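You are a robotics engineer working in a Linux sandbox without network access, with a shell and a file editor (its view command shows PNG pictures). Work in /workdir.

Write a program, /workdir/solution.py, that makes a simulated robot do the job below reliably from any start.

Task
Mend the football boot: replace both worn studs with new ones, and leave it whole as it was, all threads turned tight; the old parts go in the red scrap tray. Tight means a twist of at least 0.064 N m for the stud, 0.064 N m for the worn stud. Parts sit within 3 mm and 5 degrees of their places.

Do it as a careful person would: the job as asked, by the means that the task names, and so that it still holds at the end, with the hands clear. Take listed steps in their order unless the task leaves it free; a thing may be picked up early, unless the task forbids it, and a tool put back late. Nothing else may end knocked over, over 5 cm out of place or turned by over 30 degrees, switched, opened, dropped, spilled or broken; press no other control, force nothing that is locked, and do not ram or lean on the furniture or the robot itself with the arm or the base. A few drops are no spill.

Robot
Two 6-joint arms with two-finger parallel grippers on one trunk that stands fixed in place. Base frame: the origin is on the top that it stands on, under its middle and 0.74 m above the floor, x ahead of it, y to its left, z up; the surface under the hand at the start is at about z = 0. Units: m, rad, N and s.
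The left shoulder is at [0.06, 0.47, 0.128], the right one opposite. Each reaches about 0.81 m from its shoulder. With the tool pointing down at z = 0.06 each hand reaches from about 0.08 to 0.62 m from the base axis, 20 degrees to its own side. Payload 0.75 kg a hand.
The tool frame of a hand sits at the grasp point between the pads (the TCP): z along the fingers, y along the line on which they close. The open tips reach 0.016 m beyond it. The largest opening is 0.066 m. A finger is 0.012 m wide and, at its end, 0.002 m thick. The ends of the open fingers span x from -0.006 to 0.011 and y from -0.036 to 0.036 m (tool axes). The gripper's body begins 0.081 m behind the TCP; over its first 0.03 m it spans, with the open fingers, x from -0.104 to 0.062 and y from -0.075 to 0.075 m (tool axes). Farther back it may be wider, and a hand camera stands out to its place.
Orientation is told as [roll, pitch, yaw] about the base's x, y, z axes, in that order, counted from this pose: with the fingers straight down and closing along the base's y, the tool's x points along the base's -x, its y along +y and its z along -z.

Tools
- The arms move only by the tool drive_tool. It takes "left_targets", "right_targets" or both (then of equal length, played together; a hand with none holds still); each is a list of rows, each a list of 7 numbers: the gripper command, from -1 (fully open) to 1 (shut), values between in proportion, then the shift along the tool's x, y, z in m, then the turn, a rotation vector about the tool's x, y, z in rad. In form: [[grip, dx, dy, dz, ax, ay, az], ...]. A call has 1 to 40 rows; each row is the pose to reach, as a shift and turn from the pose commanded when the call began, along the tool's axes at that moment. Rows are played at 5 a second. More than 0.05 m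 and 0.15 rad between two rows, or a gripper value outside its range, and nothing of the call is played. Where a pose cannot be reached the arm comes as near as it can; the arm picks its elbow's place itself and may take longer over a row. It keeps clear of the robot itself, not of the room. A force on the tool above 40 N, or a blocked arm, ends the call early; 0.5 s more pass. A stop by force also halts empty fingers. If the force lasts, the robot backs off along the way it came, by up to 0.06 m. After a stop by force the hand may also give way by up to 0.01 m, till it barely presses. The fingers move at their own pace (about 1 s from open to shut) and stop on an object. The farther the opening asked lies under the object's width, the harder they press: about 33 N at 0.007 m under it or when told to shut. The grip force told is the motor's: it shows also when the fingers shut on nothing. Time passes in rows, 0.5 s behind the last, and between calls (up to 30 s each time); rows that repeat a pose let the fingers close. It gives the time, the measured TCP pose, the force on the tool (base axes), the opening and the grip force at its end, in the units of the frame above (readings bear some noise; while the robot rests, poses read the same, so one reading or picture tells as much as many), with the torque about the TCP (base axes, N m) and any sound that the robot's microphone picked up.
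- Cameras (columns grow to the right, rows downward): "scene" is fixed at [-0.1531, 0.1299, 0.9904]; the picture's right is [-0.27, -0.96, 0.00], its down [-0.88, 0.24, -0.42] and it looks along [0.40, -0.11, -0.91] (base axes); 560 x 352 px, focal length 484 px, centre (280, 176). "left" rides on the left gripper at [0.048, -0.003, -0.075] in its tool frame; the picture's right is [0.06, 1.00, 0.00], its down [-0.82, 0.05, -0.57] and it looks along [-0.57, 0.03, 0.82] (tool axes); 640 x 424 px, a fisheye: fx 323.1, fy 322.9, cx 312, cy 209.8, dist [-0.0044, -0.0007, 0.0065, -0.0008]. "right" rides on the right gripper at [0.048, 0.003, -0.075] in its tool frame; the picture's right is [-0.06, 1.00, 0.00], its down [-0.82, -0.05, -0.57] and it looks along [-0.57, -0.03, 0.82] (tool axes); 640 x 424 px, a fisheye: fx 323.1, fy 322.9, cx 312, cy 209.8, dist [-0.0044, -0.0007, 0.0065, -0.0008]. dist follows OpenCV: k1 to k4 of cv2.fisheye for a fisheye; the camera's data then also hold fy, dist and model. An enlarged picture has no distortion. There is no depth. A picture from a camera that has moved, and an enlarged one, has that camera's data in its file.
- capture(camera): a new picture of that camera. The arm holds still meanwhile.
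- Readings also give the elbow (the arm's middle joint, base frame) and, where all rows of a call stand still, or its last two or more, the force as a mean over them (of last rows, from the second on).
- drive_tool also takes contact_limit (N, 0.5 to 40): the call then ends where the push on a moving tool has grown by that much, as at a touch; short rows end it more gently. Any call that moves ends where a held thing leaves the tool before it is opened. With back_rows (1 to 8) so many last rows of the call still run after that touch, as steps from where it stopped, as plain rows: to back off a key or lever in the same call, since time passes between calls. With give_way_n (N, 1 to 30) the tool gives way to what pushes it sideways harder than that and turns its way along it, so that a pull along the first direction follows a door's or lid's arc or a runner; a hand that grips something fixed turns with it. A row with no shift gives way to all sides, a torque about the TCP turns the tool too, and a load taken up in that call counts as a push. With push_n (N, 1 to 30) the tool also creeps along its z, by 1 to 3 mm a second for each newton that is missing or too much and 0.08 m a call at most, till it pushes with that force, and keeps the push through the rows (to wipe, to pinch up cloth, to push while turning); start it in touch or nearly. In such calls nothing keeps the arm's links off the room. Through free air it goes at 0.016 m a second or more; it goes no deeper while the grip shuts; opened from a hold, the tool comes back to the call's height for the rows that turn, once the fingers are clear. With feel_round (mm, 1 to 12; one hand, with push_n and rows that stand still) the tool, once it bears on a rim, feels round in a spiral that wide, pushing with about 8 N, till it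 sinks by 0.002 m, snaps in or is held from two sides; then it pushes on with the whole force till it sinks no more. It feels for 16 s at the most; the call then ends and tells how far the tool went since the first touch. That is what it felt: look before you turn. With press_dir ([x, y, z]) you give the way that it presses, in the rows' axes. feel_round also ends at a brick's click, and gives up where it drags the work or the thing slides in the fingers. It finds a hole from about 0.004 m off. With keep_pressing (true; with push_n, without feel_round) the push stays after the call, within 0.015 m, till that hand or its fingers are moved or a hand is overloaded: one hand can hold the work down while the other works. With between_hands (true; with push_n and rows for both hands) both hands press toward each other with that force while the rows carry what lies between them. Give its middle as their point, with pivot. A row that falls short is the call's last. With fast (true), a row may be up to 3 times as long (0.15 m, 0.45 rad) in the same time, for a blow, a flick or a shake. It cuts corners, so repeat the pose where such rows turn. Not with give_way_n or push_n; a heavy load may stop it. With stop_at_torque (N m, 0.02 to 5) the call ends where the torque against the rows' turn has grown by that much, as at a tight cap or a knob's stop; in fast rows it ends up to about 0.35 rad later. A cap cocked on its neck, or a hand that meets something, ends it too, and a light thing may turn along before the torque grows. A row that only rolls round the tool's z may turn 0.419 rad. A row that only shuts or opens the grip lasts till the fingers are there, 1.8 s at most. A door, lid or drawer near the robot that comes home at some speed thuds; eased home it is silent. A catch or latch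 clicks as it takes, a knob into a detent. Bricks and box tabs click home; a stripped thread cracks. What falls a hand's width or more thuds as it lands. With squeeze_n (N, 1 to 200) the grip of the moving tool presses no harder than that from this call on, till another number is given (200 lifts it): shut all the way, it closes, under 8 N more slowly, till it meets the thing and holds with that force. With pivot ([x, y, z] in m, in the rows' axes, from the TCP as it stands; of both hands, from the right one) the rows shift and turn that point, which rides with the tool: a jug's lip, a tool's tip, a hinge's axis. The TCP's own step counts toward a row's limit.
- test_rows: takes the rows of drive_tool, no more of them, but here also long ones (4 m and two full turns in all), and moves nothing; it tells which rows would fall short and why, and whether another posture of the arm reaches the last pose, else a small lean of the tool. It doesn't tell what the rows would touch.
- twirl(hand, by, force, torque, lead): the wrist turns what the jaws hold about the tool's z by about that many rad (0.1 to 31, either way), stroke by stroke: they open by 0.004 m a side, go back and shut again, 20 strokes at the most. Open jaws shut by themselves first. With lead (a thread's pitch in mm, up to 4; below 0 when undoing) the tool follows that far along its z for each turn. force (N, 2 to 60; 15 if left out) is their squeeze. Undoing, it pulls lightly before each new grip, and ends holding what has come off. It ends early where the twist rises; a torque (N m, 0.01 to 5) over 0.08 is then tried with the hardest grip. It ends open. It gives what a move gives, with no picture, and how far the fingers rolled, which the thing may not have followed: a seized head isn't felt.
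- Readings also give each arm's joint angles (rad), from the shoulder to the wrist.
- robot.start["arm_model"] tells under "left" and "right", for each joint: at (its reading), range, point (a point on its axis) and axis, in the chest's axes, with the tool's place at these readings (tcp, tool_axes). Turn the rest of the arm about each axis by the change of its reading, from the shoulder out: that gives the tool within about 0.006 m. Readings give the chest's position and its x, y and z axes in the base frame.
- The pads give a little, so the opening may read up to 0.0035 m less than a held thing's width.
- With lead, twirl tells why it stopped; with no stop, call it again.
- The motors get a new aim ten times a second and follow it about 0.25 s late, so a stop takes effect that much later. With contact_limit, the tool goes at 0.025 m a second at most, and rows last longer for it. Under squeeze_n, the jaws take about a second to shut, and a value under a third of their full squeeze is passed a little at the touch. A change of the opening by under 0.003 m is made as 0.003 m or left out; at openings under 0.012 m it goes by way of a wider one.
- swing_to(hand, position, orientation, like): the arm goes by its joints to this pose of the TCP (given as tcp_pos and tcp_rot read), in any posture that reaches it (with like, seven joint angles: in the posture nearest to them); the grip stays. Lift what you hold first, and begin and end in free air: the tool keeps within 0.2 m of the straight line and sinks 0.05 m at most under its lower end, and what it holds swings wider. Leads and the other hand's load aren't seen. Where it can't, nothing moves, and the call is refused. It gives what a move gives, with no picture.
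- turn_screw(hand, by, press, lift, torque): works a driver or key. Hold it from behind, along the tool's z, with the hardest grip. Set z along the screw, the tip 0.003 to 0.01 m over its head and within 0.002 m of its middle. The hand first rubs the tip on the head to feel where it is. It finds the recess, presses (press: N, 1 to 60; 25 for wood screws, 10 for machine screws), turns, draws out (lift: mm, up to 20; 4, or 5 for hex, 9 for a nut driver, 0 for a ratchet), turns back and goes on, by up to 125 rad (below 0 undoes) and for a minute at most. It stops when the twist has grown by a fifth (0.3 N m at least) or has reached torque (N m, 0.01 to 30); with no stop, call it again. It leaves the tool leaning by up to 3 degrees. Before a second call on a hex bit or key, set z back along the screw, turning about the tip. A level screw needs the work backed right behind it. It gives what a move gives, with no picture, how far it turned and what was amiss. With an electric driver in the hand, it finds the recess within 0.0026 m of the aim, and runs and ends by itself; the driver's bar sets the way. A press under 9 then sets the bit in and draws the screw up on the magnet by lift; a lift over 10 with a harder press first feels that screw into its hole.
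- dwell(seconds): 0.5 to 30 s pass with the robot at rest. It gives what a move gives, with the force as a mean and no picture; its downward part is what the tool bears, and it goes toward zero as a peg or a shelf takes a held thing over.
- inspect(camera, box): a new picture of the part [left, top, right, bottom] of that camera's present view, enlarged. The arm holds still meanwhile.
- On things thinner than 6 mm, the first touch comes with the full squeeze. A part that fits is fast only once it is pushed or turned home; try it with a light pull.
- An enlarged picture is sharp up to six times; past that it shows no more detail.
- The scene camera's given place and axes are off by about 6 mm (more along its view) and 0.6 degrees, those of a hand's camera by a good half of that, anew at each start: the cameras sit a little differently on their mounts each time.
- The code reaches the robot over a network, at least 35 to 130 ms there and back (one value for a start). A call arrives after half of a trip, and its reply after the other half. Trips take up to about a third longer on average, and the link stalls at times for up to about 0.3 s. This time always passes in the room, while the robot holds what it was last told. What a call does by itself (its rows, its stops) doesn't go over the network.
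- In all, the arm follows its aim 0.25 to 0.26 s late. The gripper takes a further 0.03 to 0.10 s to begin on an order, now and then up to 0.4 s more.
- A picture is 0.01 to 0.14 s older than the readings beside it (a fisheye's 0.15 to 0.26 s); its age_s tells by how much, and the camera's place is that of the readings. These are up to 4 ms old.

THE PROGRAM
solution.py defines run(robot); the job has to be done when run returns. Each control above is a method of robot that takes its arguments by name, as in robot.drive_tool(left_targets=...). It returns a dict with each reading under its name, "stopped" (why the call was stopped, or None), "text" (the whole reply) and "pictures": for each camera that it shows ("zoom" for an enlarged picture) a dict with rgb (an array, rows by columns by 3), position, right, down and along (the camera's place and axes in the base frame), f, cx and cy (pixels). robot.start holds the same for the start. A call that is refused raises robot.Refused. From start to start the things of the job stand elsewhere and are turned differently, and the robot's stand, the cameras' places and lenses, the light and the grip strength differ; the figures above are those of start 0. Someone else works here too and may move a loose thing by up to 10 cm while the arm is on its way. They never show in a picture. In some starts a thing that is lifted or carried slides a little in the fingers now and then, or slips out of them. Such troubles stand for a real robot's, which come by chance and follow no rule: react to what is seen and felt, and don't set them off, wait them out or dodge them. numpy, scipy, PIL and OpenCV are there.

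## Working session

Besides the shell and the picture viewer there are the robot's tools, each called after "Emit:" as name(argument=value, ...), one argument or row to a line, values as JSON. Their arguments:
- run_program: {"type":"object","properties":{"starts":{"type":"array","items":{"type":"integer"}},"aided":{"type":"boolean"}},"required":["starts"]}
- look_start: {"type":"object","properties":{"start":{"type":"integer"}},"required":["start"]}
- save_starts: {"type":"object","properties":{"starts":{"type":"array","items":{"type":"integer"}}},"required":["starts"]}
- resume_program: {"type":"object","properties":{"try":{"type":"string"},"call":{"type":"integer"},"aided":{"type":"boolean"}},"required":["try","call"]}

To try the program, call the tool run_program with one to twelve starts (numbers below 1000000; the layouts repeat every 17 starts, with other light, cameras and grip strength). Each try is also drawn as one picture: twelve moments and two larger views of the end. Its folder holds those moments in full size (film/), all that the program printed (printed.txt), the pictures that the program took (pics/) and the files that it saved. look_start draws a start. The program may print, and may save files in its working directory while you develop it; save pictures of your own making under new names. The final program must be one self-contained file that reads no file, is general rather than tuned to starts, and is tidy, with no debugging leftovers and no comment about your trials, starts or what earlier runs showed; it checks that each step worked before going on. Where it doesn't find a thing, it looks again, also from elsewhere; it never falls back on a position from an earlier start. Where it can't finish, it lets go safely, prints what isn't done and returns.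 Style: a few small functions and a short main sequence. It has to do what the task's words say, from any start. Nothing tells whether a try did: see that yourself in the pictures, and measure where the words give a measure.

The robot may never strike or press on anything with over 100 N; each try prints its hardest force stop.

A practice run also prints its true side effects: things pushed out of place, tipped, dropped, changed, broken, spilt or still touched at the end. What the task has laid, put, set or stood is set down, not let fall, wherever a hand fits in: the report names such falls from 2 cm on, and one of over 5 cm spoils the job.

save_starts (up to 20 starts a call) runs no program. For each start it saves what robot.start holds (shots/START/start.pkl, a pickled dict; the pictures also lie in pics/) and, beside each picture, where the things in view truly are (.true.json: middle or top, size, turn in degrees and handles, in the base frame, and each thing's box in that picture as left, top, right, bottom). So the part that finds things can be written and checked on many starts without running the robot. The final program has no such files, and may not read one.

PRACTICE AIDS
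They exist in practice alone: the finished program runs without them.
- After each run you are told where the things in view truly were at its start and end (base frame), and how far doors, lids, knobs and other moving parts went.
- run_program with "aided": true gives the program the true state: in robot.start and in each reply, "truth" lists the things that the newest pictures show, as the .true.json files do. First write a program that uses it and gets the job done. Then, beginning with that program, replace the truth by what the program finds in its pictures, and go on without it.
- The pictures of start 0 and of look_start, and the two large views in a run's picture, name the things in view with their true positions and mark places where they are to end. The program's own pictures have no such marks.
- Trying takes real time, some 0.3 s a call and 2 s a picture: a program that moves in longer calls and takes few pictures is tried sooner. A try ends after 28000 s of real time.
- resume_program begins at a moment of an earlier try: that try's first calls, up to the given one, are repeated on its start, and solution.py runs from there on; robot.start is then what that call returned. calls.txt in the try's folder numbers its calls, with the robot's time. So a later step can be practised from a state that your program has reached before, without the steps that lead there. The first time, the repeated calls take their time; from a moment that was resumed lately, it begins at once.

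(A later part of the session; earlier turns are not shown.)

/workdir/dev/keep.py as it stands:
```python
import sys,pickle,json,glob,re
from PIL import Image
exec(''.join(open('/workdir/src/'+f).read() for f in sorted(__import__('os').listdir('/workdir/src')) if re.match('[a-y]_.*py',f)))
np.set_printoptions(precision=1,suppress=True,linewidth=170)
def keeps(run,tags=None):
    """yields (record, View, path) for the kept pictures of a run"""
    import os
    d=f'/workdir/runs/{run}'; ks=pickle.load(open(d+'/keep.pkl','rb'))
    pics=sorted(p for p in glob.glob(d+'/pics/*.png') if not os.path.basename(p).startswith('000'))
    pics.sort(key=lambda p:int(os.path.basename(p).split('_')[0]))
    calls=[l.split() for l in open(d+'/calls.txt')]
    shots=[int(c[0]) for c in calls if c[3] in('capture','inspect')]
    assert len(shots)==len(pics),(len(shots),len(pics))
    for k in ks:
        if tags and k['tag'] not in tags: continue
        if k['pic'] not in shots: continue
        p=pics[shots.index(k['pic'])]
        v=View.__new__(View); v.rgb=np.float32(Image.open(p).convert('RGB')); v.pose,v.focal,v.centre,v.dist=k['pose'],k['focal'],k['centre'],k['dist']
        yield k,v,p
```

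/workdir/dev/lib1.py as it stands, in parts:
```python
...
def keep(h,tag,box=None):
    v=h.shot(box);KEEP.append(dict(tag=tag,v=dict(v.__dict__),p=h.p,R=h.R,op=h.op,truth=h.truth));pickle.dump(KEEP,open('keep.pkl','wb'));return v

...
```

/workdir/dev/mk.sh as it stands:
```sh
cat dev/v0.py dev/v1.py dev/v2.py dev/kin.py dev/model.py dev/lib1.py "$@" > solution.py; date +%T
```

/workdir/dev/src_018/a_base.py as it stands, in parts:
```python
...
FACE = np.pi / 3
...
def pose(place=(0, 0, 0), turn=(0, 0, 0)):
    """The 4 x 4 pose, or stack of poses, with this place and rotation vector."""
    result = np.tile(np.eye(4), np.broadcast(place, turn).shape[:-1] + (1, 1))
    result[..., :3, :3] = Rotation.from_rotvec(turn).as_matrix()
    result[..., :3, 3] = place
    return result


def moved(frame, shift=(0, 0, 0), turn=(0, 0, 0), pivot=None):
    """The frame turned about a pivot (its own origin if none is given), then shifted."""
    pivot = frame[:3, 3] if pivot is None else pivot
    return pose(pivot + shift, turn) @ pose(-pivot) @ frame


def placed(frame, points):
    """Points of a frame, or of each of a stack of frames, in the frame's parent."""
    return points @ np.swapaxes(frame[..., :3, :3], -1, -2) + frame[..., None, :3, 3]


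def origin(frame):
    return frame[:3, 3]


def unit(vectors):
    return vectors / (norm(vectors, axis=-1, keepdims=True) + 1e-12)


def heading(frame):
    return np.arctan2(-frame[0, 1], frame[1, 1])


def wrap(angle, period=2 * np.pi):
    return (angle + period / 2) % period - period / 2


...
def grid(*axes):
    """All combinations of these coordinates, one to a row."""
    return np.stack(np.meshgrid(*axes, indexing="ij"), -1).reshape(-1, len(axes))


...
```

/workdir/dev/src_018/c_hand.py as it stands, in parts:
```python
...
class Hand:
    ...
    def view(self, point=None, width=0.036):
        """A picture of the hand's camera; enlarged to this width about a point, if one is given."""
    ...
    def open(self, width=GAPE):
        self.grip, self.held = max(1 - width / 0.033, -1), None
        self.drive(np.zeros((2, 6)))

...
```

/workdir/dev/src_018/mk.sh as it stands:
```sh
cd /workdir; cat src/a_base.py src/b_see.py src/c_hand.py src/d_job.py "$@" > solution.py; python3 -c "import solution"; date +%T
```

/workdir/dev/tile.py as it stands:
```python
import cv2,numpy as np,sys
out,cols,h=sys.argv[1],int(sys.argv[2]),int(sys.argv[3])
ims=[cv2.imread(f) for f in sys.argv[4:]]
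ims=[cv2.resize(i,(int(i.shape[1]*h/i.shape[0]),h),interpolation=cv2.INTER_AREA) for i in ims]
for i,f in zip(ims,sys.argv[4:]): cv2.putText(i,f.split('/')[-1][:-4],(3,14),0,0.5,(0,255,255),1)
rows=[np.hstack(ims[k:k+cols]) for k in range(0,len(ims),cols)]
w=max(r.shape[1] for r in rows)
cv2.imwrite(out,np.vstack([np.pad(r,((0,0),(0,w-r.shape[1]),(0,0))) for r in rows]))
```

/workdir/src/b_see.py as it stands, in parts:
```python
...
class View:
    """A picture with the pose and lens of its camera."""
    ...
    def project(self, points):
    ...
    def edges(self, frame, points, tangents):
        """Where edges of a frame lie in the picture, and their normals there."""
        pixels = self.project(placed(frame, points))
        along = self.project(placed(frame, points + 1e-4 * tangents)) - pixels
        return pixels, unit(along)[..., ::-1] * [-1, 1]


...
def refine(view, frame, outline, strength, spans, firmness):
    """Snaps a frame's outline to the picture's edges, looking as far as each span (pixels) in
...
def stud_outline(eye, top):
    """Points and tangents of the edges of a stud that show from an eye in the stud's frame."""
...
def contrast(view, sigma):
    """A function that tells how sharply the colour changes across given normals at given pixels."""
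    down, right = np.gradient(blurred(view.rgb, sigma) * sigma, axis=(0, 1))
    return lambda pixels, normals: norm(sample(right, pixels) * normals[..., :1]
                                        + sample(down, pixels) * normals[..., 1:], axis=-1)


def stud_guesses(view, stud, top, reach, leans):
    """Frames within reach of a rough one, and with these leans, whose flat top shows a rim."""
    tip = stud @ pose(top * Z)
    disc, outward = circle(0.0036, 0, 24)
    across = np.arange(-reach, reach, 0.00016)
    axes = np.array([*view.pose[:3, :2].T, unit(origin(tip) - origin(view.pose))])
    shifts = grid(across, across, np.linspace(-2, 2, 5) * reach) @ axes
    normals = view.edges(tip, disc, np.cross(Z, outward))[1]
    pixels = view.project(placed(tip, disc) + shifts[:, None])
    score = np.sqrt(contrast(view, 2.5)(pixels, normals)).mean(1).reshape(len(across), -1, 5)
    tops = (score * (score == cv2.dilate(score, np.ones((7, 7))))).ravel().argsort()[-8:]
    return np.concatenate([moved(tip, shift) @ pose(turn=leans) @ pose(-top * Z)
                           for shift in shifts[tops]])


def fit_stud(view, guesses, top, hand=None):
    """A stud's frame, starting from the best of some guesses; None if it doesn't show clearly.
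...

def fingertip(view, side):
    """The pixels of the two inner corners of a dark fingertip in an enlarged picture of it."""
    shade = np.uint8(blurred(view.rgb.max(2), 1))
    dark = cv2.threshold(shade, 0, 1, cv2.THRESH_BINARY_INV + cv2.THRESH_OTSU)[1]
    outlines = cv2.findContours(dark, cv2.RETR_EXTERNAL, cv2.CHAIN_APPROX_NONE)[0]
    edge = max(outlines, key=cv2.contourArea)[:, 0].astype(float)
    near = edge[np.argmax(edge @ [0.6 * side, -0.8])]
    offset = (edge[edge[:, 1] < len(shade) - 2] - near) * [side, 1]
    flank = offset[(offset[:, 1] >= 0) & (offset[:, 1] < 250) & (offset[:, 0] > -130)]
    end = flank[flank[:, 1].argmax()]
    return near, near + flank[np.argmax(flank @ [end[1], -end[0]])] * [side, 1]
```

View /workdir/dev/t.png

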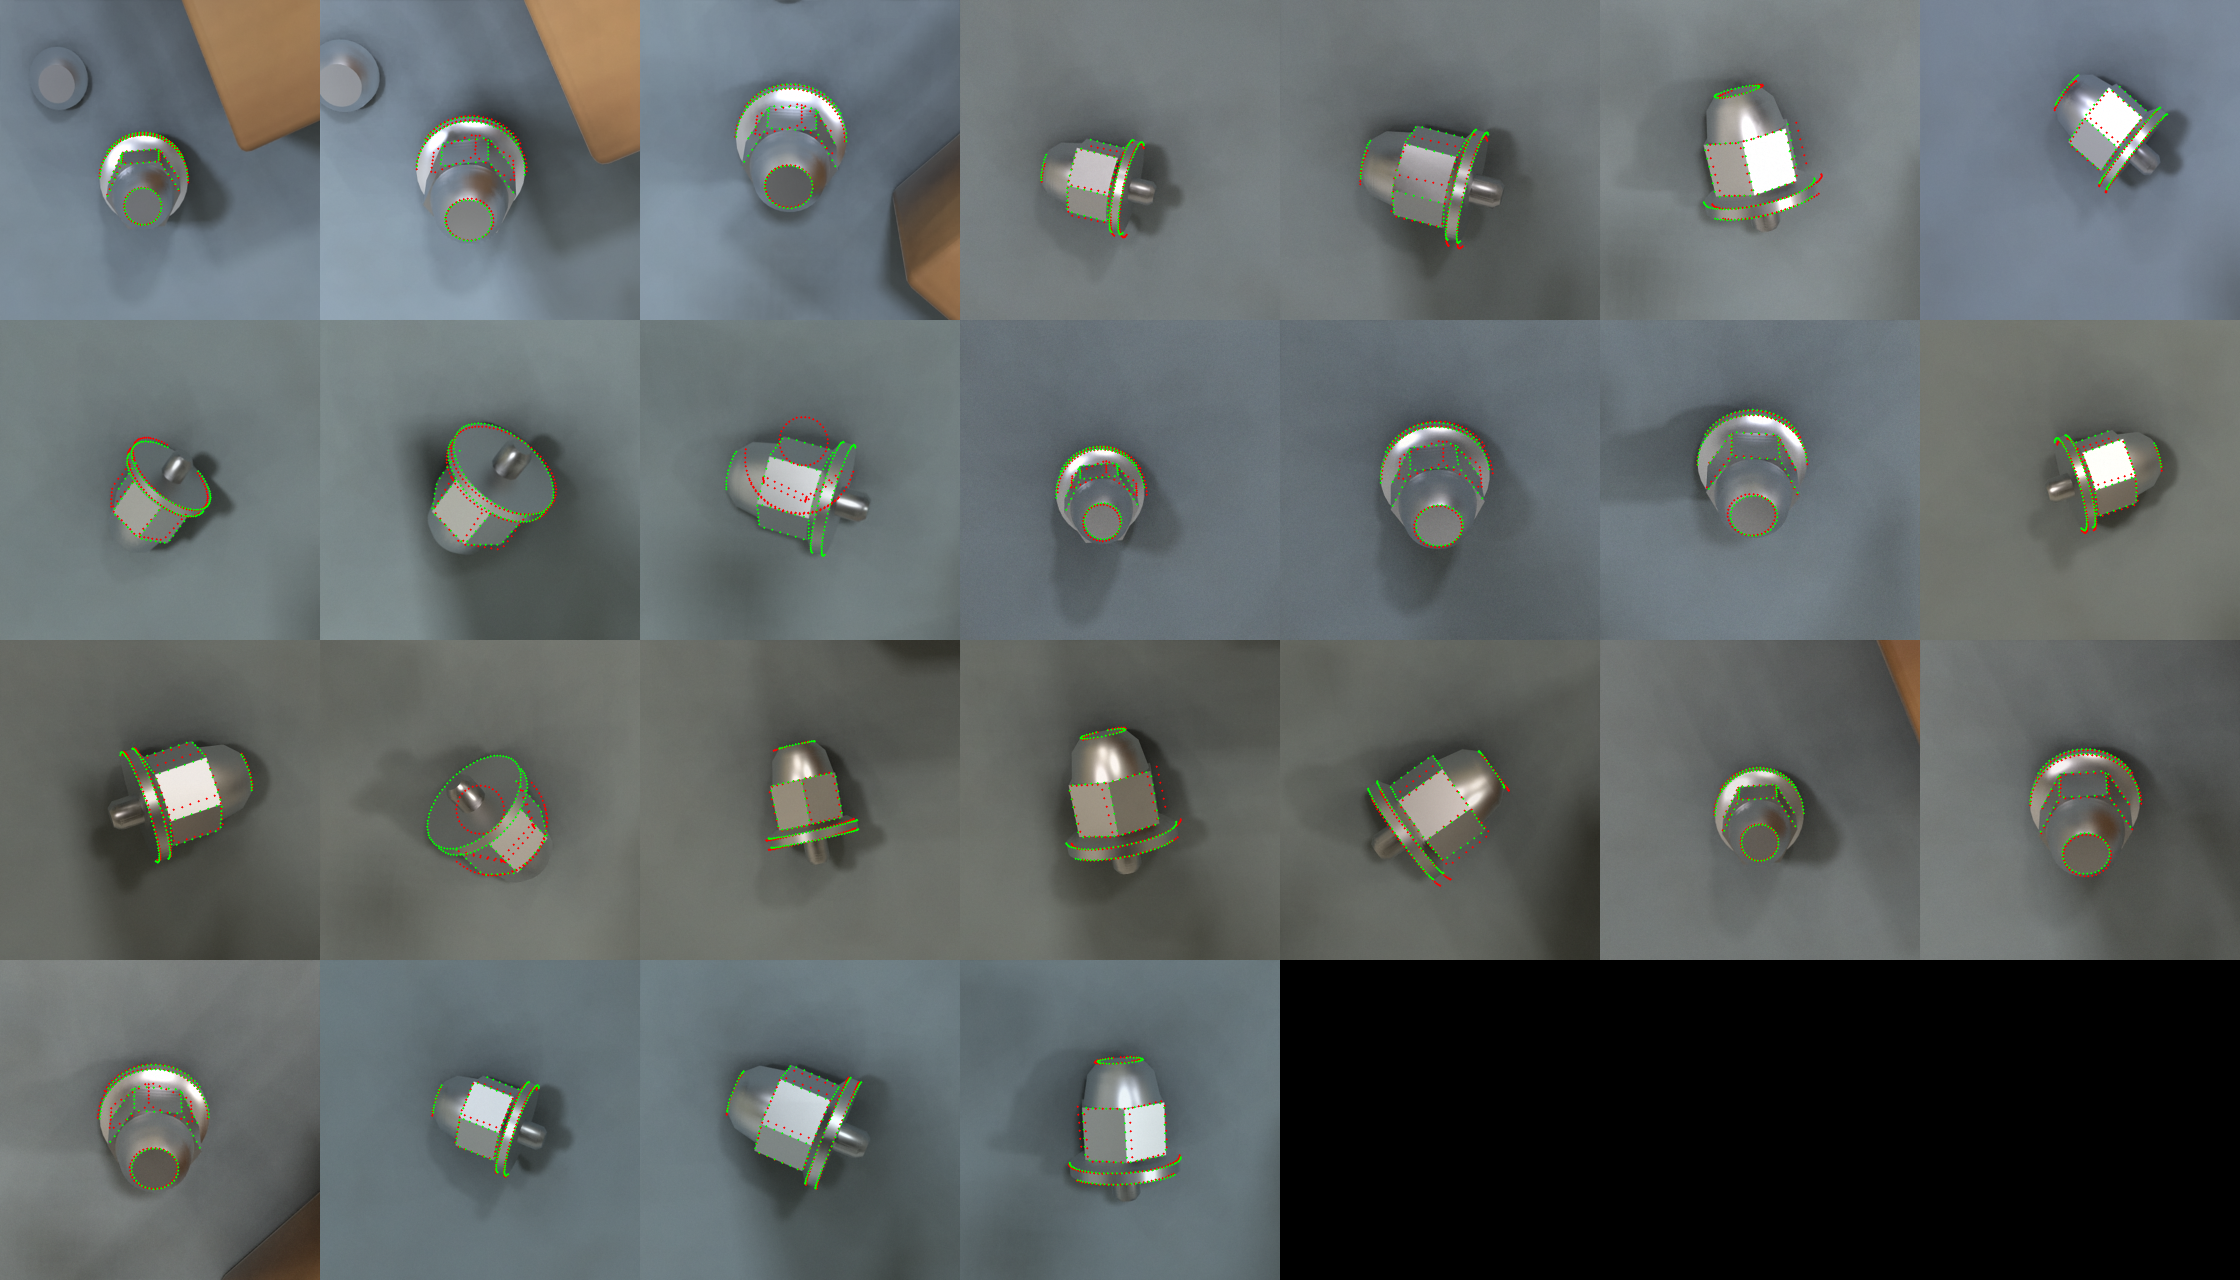

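```bash
cd /workdir && python3 - <<'E'
s=open('src/b_see.py').read()
old=s[s.index("def stud_guesses"):s.index("def fingertip")]
new='''def fit_stud(view, guesses, top, reach, hand=None):
    """A stud's frame, from guesses at how it stands that may be this far off, and spun any way;
    None if it doesn't show clearly. If a hand holds it, only the slot between the fingers counts."""
    rough, sharp = contrast(view, 3), contrast(view, 1.3)
    across = np.linspace(-reach, reach, 2 * round(reach / 0.0004) + 1)

    def outline(frame):
        points, tangents = stud_outline(origin(inv(frame) @ view.pose), top)
        if hand is None:
            return points, tangents
        clear = np.abs(placed(inv(hand.pose) @ frame, points)[:, 1]) < 0.0055
        return points[clear], tangents[clear]

    def ranked(frames, shifts):
        results = []
        for frame in frames:
            points, tangents = outline(frame)
            pixels = view.project(placed(frame, points) + shifts[:, None])
            score = np.sqrt(rough(pixels, view.edges(frame, points, tangents)[1])).mean(1)
            results.append((score.max(), moved(frame, shifts[score.argmax()])))
        return [frame for _, frame in sorted(results, key=lambda result: -result[0])]

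    best, found = 0.55, None
    for stud in ranked(guesses, grid(across, across) @ view.pose[:3, :2].T)[:8]:
        spun = 0
        for spans in ((12, 7), (7, 4, 3, 3)):
            spins = stud @ pose(turn=grid([0], [0], np.arange(-6, 6) * FACE / 12 - spun))
            spun += heading(inv(stud) @ (stud := ranked(spins, np.zeros((1, 3)))[0]))
            stud, _, matched = refine(view, stud, outline, sharp, spans, 2)
        if matched.mean() > best:
            best, found = matched.mean(), stud
    DBG_SHARE[0] = best
    return found
DBG_SHARE = [0]


'''
open('src/b_see.py','w').write(s.replace(old,new))
E
cat > dev/tf2.py <<'E'
exec(open('/workdir/dev/keep.py').read())
import time,types
def one(a):
    r,i,k,p=a; v=View.__new__(View); v.rgb=np.float32(Image.open(p).convert('RGB')); v.pose,v.focal,v.centre,v.dist=k['pose'],k['focal'],k['centre'],k['dist']
    g,out,top=k['guess'],k['out'],k['top']; rng=np.random.default_rng(i); t0=time.time()
    ref=out if out is not None else g
    if k['hand'] is not None:
        kind='held'; g=moved(ref@pose(turn=rng.uniform(-.3,.3)*Y)@pose(turn=rng.uniform(-.4,.4)*Z),rng.uniform(-.002,.002,3))
        g=moved(ref,rng.uniform(-.002,.002,3),rng.uniform(-.3,.3)*k['hand'][:3,1],origin(ref@pose(0.008*Z)))@pose(turn=rng.uniform(-.4,.4)*Z)
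        G=moved(g,turn=np.arange(-.4,.41,.05)[:,None]*k['hand'][:3,1],pivot=origin(g@pose(0.008*Z)))
        f=fit_stud(v,G,top,0.005,types.SimpleNamespace(pose=k['hand']))
    elif ref[2,3]>0.1:
        kind='seat%d'%(top*1e3); g=moved(ref,rng.uniform(-.002,.002,3),rng.normal(0,.01,3))@pose(turn=rng.uniform(-.5,.5)*Z)
        f=fit_stud(v,[g],top,0.007)
    else:
        kind='block'; g=moved(ref,rng.uniform(-.004,.004,3),rng.normal(0,.04,3))@pose(turn=rng.uniform(-.5,.5)*Z)
        f=fit_stud(v,g@pose(turn=grid([-.07,0,.07],[-.07,0,.07],[0])),top,0.009)
    if f is None or out is None: return kind,r,p,None if f is None else 'newok',out is not None,time.time()-t0
    d=inv(out)@f; s=unit(origin(inv(out)@v.pose)); e=origin(d)
    return kind,r,p,(norm(e-s*(e@s))*1e3,abs(e@s)*1e3,np.degrees(norm(d[:2,2])),abs(np.degrees(wrap(heading(d),FACE))),DBG_SHARE[0]),True,time.time()-t0
A=[(r.split('/')[-1],k,p) for r in sorted(glob.glob('/workdir/runs/018_*')) for k,v,p in keeps(r.split('/')[-1],['stud'])]
A=[(r,i,k,p) for i,(r,k,p) in enumerate(A)][::int(sys.argv[1])]
from multiprocessing import Pool
cv2.setNumThreads(1)
out=Pool(2).map(one,A); np.set_printoptions(precision=2)
for kind in sorted({o[0] for o in out}):
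    O=[o for o in out if o[0]==kind]; E=np.array([o[3] for o in O if isinstance(o[3],tuple)])
    print(kind,len(O),'failed',sum(o[3] is None for o in O),'median',np.median(E,0),'p95',np.percentile(E,95,axis=0),'max',E.max(0),'minshare %.2f'%E[:,4].min(),'t %.1f'%np.mean([o[5] for o in O]))
    for o in O:
        if not isinstance(o[3],tuple) or o[3][0]>0.2 or o[3][2]>1.5 or o[3][3]>4: print('    ',o[2][14:],np.array(o[3]) if isinstance(o[3],tuple) else o[3],o[4])
E
OMP_NUM_THREADS=1 python3 dev/tf2.py 1
```

```text
block 52 failed 1 median [0.   0.   0.   0.   0.88] p95 [0.   0.01 0.01 0.01 0.96] max [0.   0.02 0.01 0.05 0.97] minshare 0.69 t 2.2
     018_start1/pics/865_zoom.png None False
held 70 failed 1 median [0.   0.   0.   0.   0.88] p95 [0.01 0.05 0.05 3.94 0.95] max [ 0.02  0.13  0.13 29.    0.96] minshare 0.57 t 1.9
     018_start1/pics/416_zoom.png [ 0.01  0.06  0.06 29.    0.79] True
     018_start14/pics/386_zoom.png [ 0.02  0.07  0.08 28.65  0.87] True
     018_start2/pics/955_zoom.png [ 0.02  0.13  0.13 28.09  0.89] True
     018_start2/pics/983_zoom.png None True
     018_start2/pics/998_zoom.png [0.01 0.08 0.06 6.52 0.82] True
seat14 208 failed 2 median [0.   0.   0.   0.   0.88] p95 [0.   0.   0.01 0.   0.93] max [0.   0.01 0.02 0.02 0.95] minshare 0.74 t 0.2
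     018_start14/pics/819_zoom.png newok False
     018_start14/pics/835_zoom.png newok False
     018_start14/pics/851_zoom.png newok False
     018_start14/pics/866_zoom.png newok False
     018_start2/pics/706_zoom.png None True
     018_start5/pics/116_zoom.png None True
seat18 157 failed 4 median [0.   0.   0.   0.   0.85] p95 [0.   0.   0.   0.01 0.91] max [0.   0.02 0.02 0.04 0.92] minshare 0.76 t 0.2
     018_start0/pics/916_zoom.png None True
     018_start0/pics/921_zoom.png None True
     018_start7/pics/387_zoom.png None True
     018_start7/pics/392_zoom.png None True
```

```bash
cd /workdir && python3 - <<'E'
s=open('src/b_see.py').read()
old=s[s.index("    def ranked(frames, shifts):"):s.index("        if matched.mean() > best:")]
new='''    def ranked(frames, across):
        shifts, results = grid(across, across) @ view.pose[:3, :2].T, []
        for frame in frames:
            points, tangents = outline(frame)
            pixels = view.project(placed(frame, points) + shifts[:, None])
            score = np.sqrt(rough(pixels, view.edges(frame, points, tangents)[1])).mean(1)
            crests = score * (score == cv2.dilate(score.reshape(len(across), -1), np.ones((3, 3))).ravel())
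            results += [(score[k], moved(frame, shifts[k])) for k in crests.argsort()[-3:]]
        return [frame for _, frame in sorted(results, key=lambda result: -result[0])]

    best, found = 0.55, None
    for stud in ranked(guesses, np.arange(-reach, reach, 0.0003))[:10]:
        spun = 0
        for spans in ((12, 7), (7, 4, 3, 3)):
            spins = stud @ pose(turn=grid([0], [0], np.arange(-6, 6) * FACE / 12 - spun))
            spun += heading(inv(stud) @ (stud := ranked(spins, [0])[0]))
            stud, _, matched = refine(view, stud, outline, sharp, spans, 2)
'''
s=s.replace(old,new).replace("    across = np.linspace(-reach, reach, 2 * round(reach / 0.0004) + 1)\n","")
open('src/b_see.py','w').write(s)
E
OMP_NUM_THREADS=1 python3 dev/tf2.py 1; cd runs; python3 ../dev/tile.py ../dev/t.png 4 450 018_start1/pics/865_zoom.png 018_start1/pics/416_zoom.png 018_start14/pics/386_zoom.png 018_start2/pics/955_zoom.png 018_start2/pics/983_zoom.png 018_start2/pics/706_zoom.png 018_start0/pics/916_zoom.png 018_start14/pics/819_zoom.png
```

```text
block 52 failed 1 median [0.   0.   0.   0.   0.88] p95 [0.   0.01 0.01 0.01 0.96] max [0.   0.02 0.01 0.03 0.98] minshare 0.69 t 3.2
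     018_start1/pics/865_zoom.png None False
held 70 failed 1 median [0.   0.   0.   0.   0.88] p95 [0.01 0.01 0.02 0.12 0.95] max [ 0.02  0.13  0.13 28.66  0.96] minshare 0.57 t 2.7
     018_start14/pics/386_zoom.png [ 0.02  0.07  0.08 28.66  0.87] True
     018_start2/pics/955_zoom.png [ 0.02  0.13  0.13 28.09  0.89] True
     018_start2/pics/983_zoom.png None True
     018_start2/pics/998_zoom.png [0.01 0.08 0.06 6.52 0.82] True
seat14 208 failed 0 median [0.   0.   0.   0.   0.88] p95 [0.   0.   0.01 0.   0.93] max [0.   0.01 0.02 0.02 0.95] minshare 0.74 t 0.8
     018_start14/pics/819_zoom.png newok False
     018_start14/pics/835_zoom.png newok False
     018_start14/pics/851_zoom.png newok False
     018_start14/pics/866_zoom.png newok False
seat18 157 failed 2 median [0.   0.   0.   0.   0.85] p95 [0.   0.01 0.01 0.02 0.91] max [ 0.    0.11  0.04 12.21  0.92] minshare 0.66 t 0.8
     018_start1/pics/438_zoom.png [ 0.    0.11  0.04 12.21  0.66] True
     018_start2/pics/463_zoom.png [0.   0.05 0.01 6.6  0.68] True
     018_start7/pics/392_zoom.png None True
     018_start7/pics/888_zoom.png None True
```

View /workdir/dev/t.png

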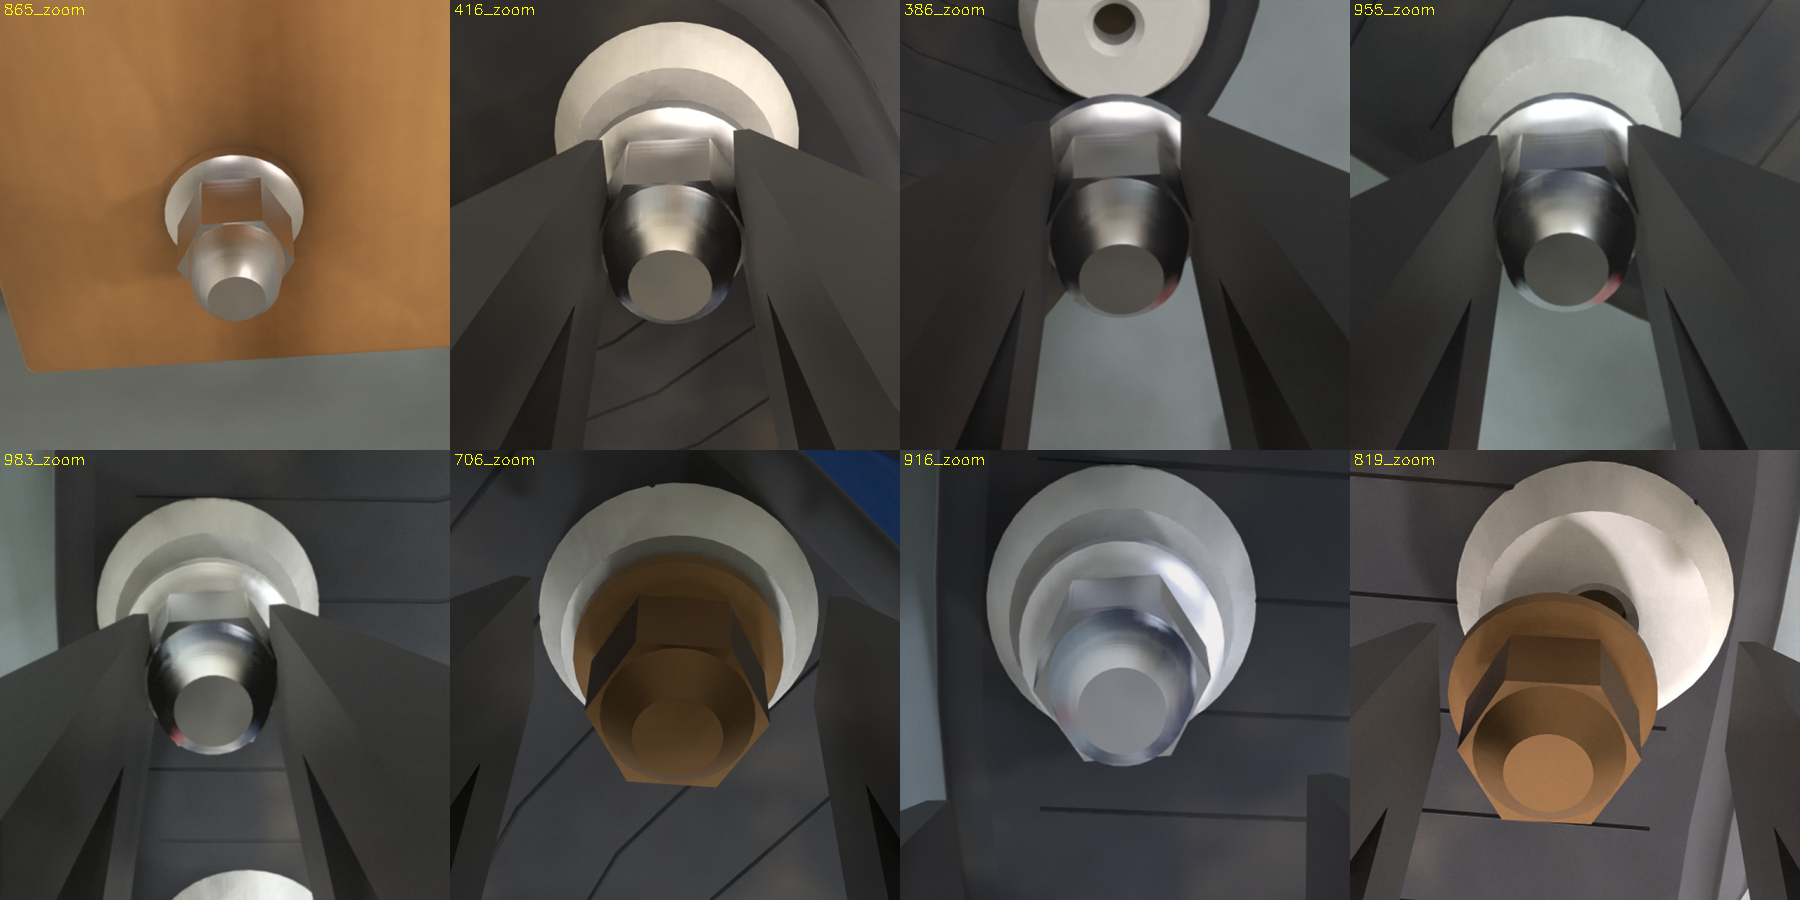

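```bash
cd /workdir && ls -la src dev && wc -l src/*.py && cat src/mk.sh && cat src/a_base.py
```

```text
dev:
total 21776
drwxr-xr-x 3 agent agent     4096 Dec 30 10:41 .
drwxr-xr-x 8 agent agent     4096 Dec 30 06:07 ..
-rw-r--r-- 1 agent agent 12220583 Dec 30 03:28 V.pkl
-rw-r--r-- 1 agent agent     1162 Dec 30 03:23 e1.py
-rw-r--r-- 1 agent agent      782 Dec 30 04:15 e10.py
-rw-r--r-- 1 agent agent      980 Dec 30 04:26 e11.py
-rw-r--r-- 1 agent agent     1394 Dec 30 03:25 e2.py
-rw-r--r-- 1 agent agent     1218 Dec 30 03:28 e3.py
-rw-r--r-- 1 agent agent      630 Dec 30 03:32 e4.py
-rw-r--r-- 1 agent agent      720 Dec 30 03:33 e5.py
-rw-r--r-- 1 agent agent      612 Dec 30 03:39 e6.py
-rw-r--r-- 1 agent agent     1258 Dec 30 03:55 e7.py
-rw-r--r-- 1 agent agent     1522 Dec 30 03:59 e8.py
-rw-r--r-- 1 agent agent     1173 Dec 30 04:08 e9.py
-rw-r--r-- 1 agent agent     1091 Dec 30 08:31 keep.py
-rw-r--r-- 1 agent agent     1019 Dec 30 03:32 kin.py
-rw-r--r-- 1 agent agent     1118 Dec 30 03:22 lay.py
-rw-r--r-- 1 agent agent     1524 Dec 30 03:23 lib0.py
-rw-r--r-- 1 agent agent     8639 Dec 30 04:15 lib1.py
-rw-r--r-- 1 agent agent  2629731 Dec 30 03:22 m0.png
-rw-r--r-- 1 agent agent  2340366 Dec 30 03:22 m1.png
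-rw-r--r-- 1 agent agent       99 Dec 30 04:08 mk.sh
-rw-r--r-- 1 agent agent     1595 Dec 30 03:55 model.py
-rw-r--r-- 1 agent agent      276 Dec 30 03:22 mont.py
-rw-r--r-- 1 agent agent     1249 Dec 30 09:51 pl.py
-rw-r--r-- 1 agent agent     2077 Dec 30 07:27 plan.py
-rw-r--r-- 1 agent agent      731 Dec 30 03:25 reach.py
-rw-r--r-- 1 agent agent     1023 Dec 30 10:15 sa.py
-rw-r--r-- 1 agent agent      994 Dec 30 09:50 sid.py
drwxr-xr-x 2 agent agent     4096 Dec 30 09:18 src_018
-rw-r--r-- 1 agent agent  1663830 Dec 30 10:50 t.png
-rw-r--r-- 1 agent agent     1571 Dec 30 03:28 t1.py
-rw-r--r-- 1 agent agent  3226433 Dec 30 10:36 t2.png
-rw-r--r-- 1 agent agent     2382 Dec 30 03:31 t2.py
-rw-r--r-- 1 agent agent      720 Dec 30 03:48 t3.py
-rw-r--r-- 1 agent agent     2781 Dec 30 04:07 t4.py
-rw-r--r-- 1 agent agent     1390 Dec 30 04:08 t5.py
-rw-r--r-- 1 agent agent      242 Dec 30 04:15 t6.py
-rw-r--r-- 1 agent agent      561 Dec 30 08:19 tc.py
-rw-r--r-- 1 agent agent     1597 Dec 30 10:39 tf.py
-rw-r--r-- 1 agent agent     2354 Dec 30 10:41 tf2.py
-rw-r--r-- 1 agent agent     1077 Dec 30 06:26 tg.py
-rw-r--r-- 1 agent agent      500 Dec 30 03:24 tile.py
-rw-r--r-- 1 agent agent      964 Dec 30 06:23 to.py
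-rw-r--r-- 1 agent agent     1592 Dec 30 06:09 ts.py
-rw-r--r-- 1 agent agent     4619 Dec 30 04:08 v0.py
-rw-r--r-- 1 agent agent     3304 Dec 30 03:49 v1.py
-rw-r--r-- 1 agent agent     3657 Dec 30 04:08 v2.py
-rw-r--r-- 1 agent agent      687 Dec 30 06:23 x1.py
-rw-r--r-- 1 agent agent     1700 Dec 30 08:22 x2.py
-rw-r--r-- 1 agent agent     1071 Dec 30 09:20 x3.py
-rw-r--r-- 1 agent agent     2558 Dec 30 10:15 x4.py

src:
total 68
drwxr-xr-x 2 agent agent  4096 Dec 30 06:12 .
drwxr-xr-x 8 agent agent  4096 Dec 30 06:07 ..
-rw-r--r-- 1 agent agent  3951 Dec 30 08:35 a_base.py
-rw-r--r-- 1 agent agent 14055 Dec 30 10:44 b_see.py
-rw-r--r-- 1 agent agent 11495 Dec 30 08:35 c_hand.py
-rw-r--r-- 1 agent agent 14415 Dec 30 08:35 d_job.py
-rw-r--r-- 1 agent agent   130 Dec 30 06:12 mk.sh
-rw-r--r-- 1 agent agent  6180 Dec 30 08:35 z_dbg.py
  112 src/a_base.py
  292 src/b_see.py
  231 src/c_hand.py
  303 src/d_job.py
   70 src/z_dbg.py
 1008 total
cd /workdir; cat src/a_base.py src/b_see.py src/c_hand.py src/d_job.py "$@" > solution.py; python3 -c "import solution"; date +%T
"""Mends a football boot: the worn studs go into the scrap tray, new ones are screwed in tight.

The boot stands sole up. The left hand serves the tray, the right hand serves the block of
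new studs, and the hand that is nearer to a socket does the turning there. The arms' readings
are too rough for such small parts, so each hand corrects them by what its own camera sees.
"""
import cv2
import numpy as np
from numpy.linalg import inv, norm
from scipy.optimize import least_squares
from scipy.spatial.transform import Rotation

# The boot's frame lies on the table, with x towards the heel. Each socket sits in a white boss.
SOLE = 0.148
SOCKETS = np.array([[0.101, 0.021, SOLE], [0.101, -0.021, SOLE], [-0.015, 0.028, SOLE],
                    [-0.015, -0.028, SOLE], [-0.065, 0.028, SOLE], [-0.065, -0.026, SOLE]])
BOSS_RADIUS, BOSS_HEIGHT = 0.013, 0.0056
BOOT_SPINE, BOOT_RADIUS = 0.085, 0.05
BLOCK_SIZE = np.array([0.11, 0.07, 0.03])
TRAY_SIZE = np.array([0.11, 0.09, 0.025])
TRAY_FLOOR = 0.004

# A stud's frame lies under its flange, with z along its axis and x through a face of its hexagon.
NEW, WORN = 0.018, 0.0145  # how high each kind stands
SHANK = 0.005
PITCH = 0.0008
FACE = np.pi / 3

PADS = 0.0115  # how far beyond the TCP the fingertips hold a stud
TRANSIT = 0.23  # the height at which a hand clears everything, also with a stud in it
GAPE = 0.024  # the opening that fits round a stud
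STROKE = 2 * FACE
TILTS = np.radians([0, 20, 30, 40])
WALL_AHEAD, WALL_LEFT = 0.52, 0.485  # how far the gripper and the elbow may go

X, Y, Z = np.eye(3)


class Trouble(Exception):
    """A step could not be done."""


# ---------------------------------------------------------------- geometry

def turn_between(first, second):
    """The rotation vector, in base axes, that takes one pose's axes to another's."""
    return Rotation.from_matrix(second[:3, :3] @ first[:3, :3].T).as_rotvec()


def pose(place=(0, 0, 0), turn=(0, 0, 0)):
    """The 4 x 4 pose, or stack of poses, with this place and rotation vector."""
    result = np.tile(np.eye(4), np.broadcast(place, turn).shape[:-1] + (1, 1))
    result[..., :3, :3] = Rotation.from_rotvec(turn).as_matrix()
    result[..., :3, 3] = place
    return result


def moved(frame, shift=(0, 0, 0), turn=(0, 0, 0), pivot=None):
    """The frame turned about a pivot (its own origin if none is given), then shifted."""
    pivot = frame[:3, 3] if pivot is None else pivot
    return pose(pivot + shift, turn) @ pose(-pivot) @ frame


def placed(frame, points):
    """Points of a frame, or of each of a stack of frames, in the frame's parent."""
    return points @ np.swapaxes(frame[..., :3, :3], -1, -2) + frame[..., None, :3, 3]


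def origin(frame):
    return frame[:3, 3]


def unit(vectors):
    return vectors / (norm(vectors, axis=-1, keepdims=True) + 1e-12)


def heading(frame):
    return np.arctan2(-frame[0, 1], frame[1, 1])


def wrap(angle, period=2 * np.pi):
    return (angle + period / 2) % period - period / 2


def grasp(tilt=0):
    """The tool's pose in the frame of a stud that it holds, with the camera on the -x side and
    the wrist tilted that way. The fingertips stay clear of the flange."""
    lean = np.sin(tilt)
    return pose((0.009 + 0.003 * lean) * Z, (np.pi - tilt) * Y) @ pose([-0.006 * lean, 0, -PADS])


def mouth(index):
    """The frame, in the boot's, of a stud that stands loose on a socket."""
    return pose(SOCKETS[index] + SHANK * Z)


def raised(seat):
    return seat[2, 3] - SOLE


def grid(*axes):
    """All combinations of these coordinates, one to a row."""
    return np.stack(np.meshgrid(*axes, indexing="ij"), -1).reshape(-1, len(axes))


def circle(radius, height, count):
    """Points on a level circle about the z axis, and their outward directions."""
    angles = np.arange(count) * 2 * np.pi / count
    outward = np.stack([np.cos(angles), np.sin(angles), 0 * angles], 1)
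    return radius * outward + height * Z, outward
```

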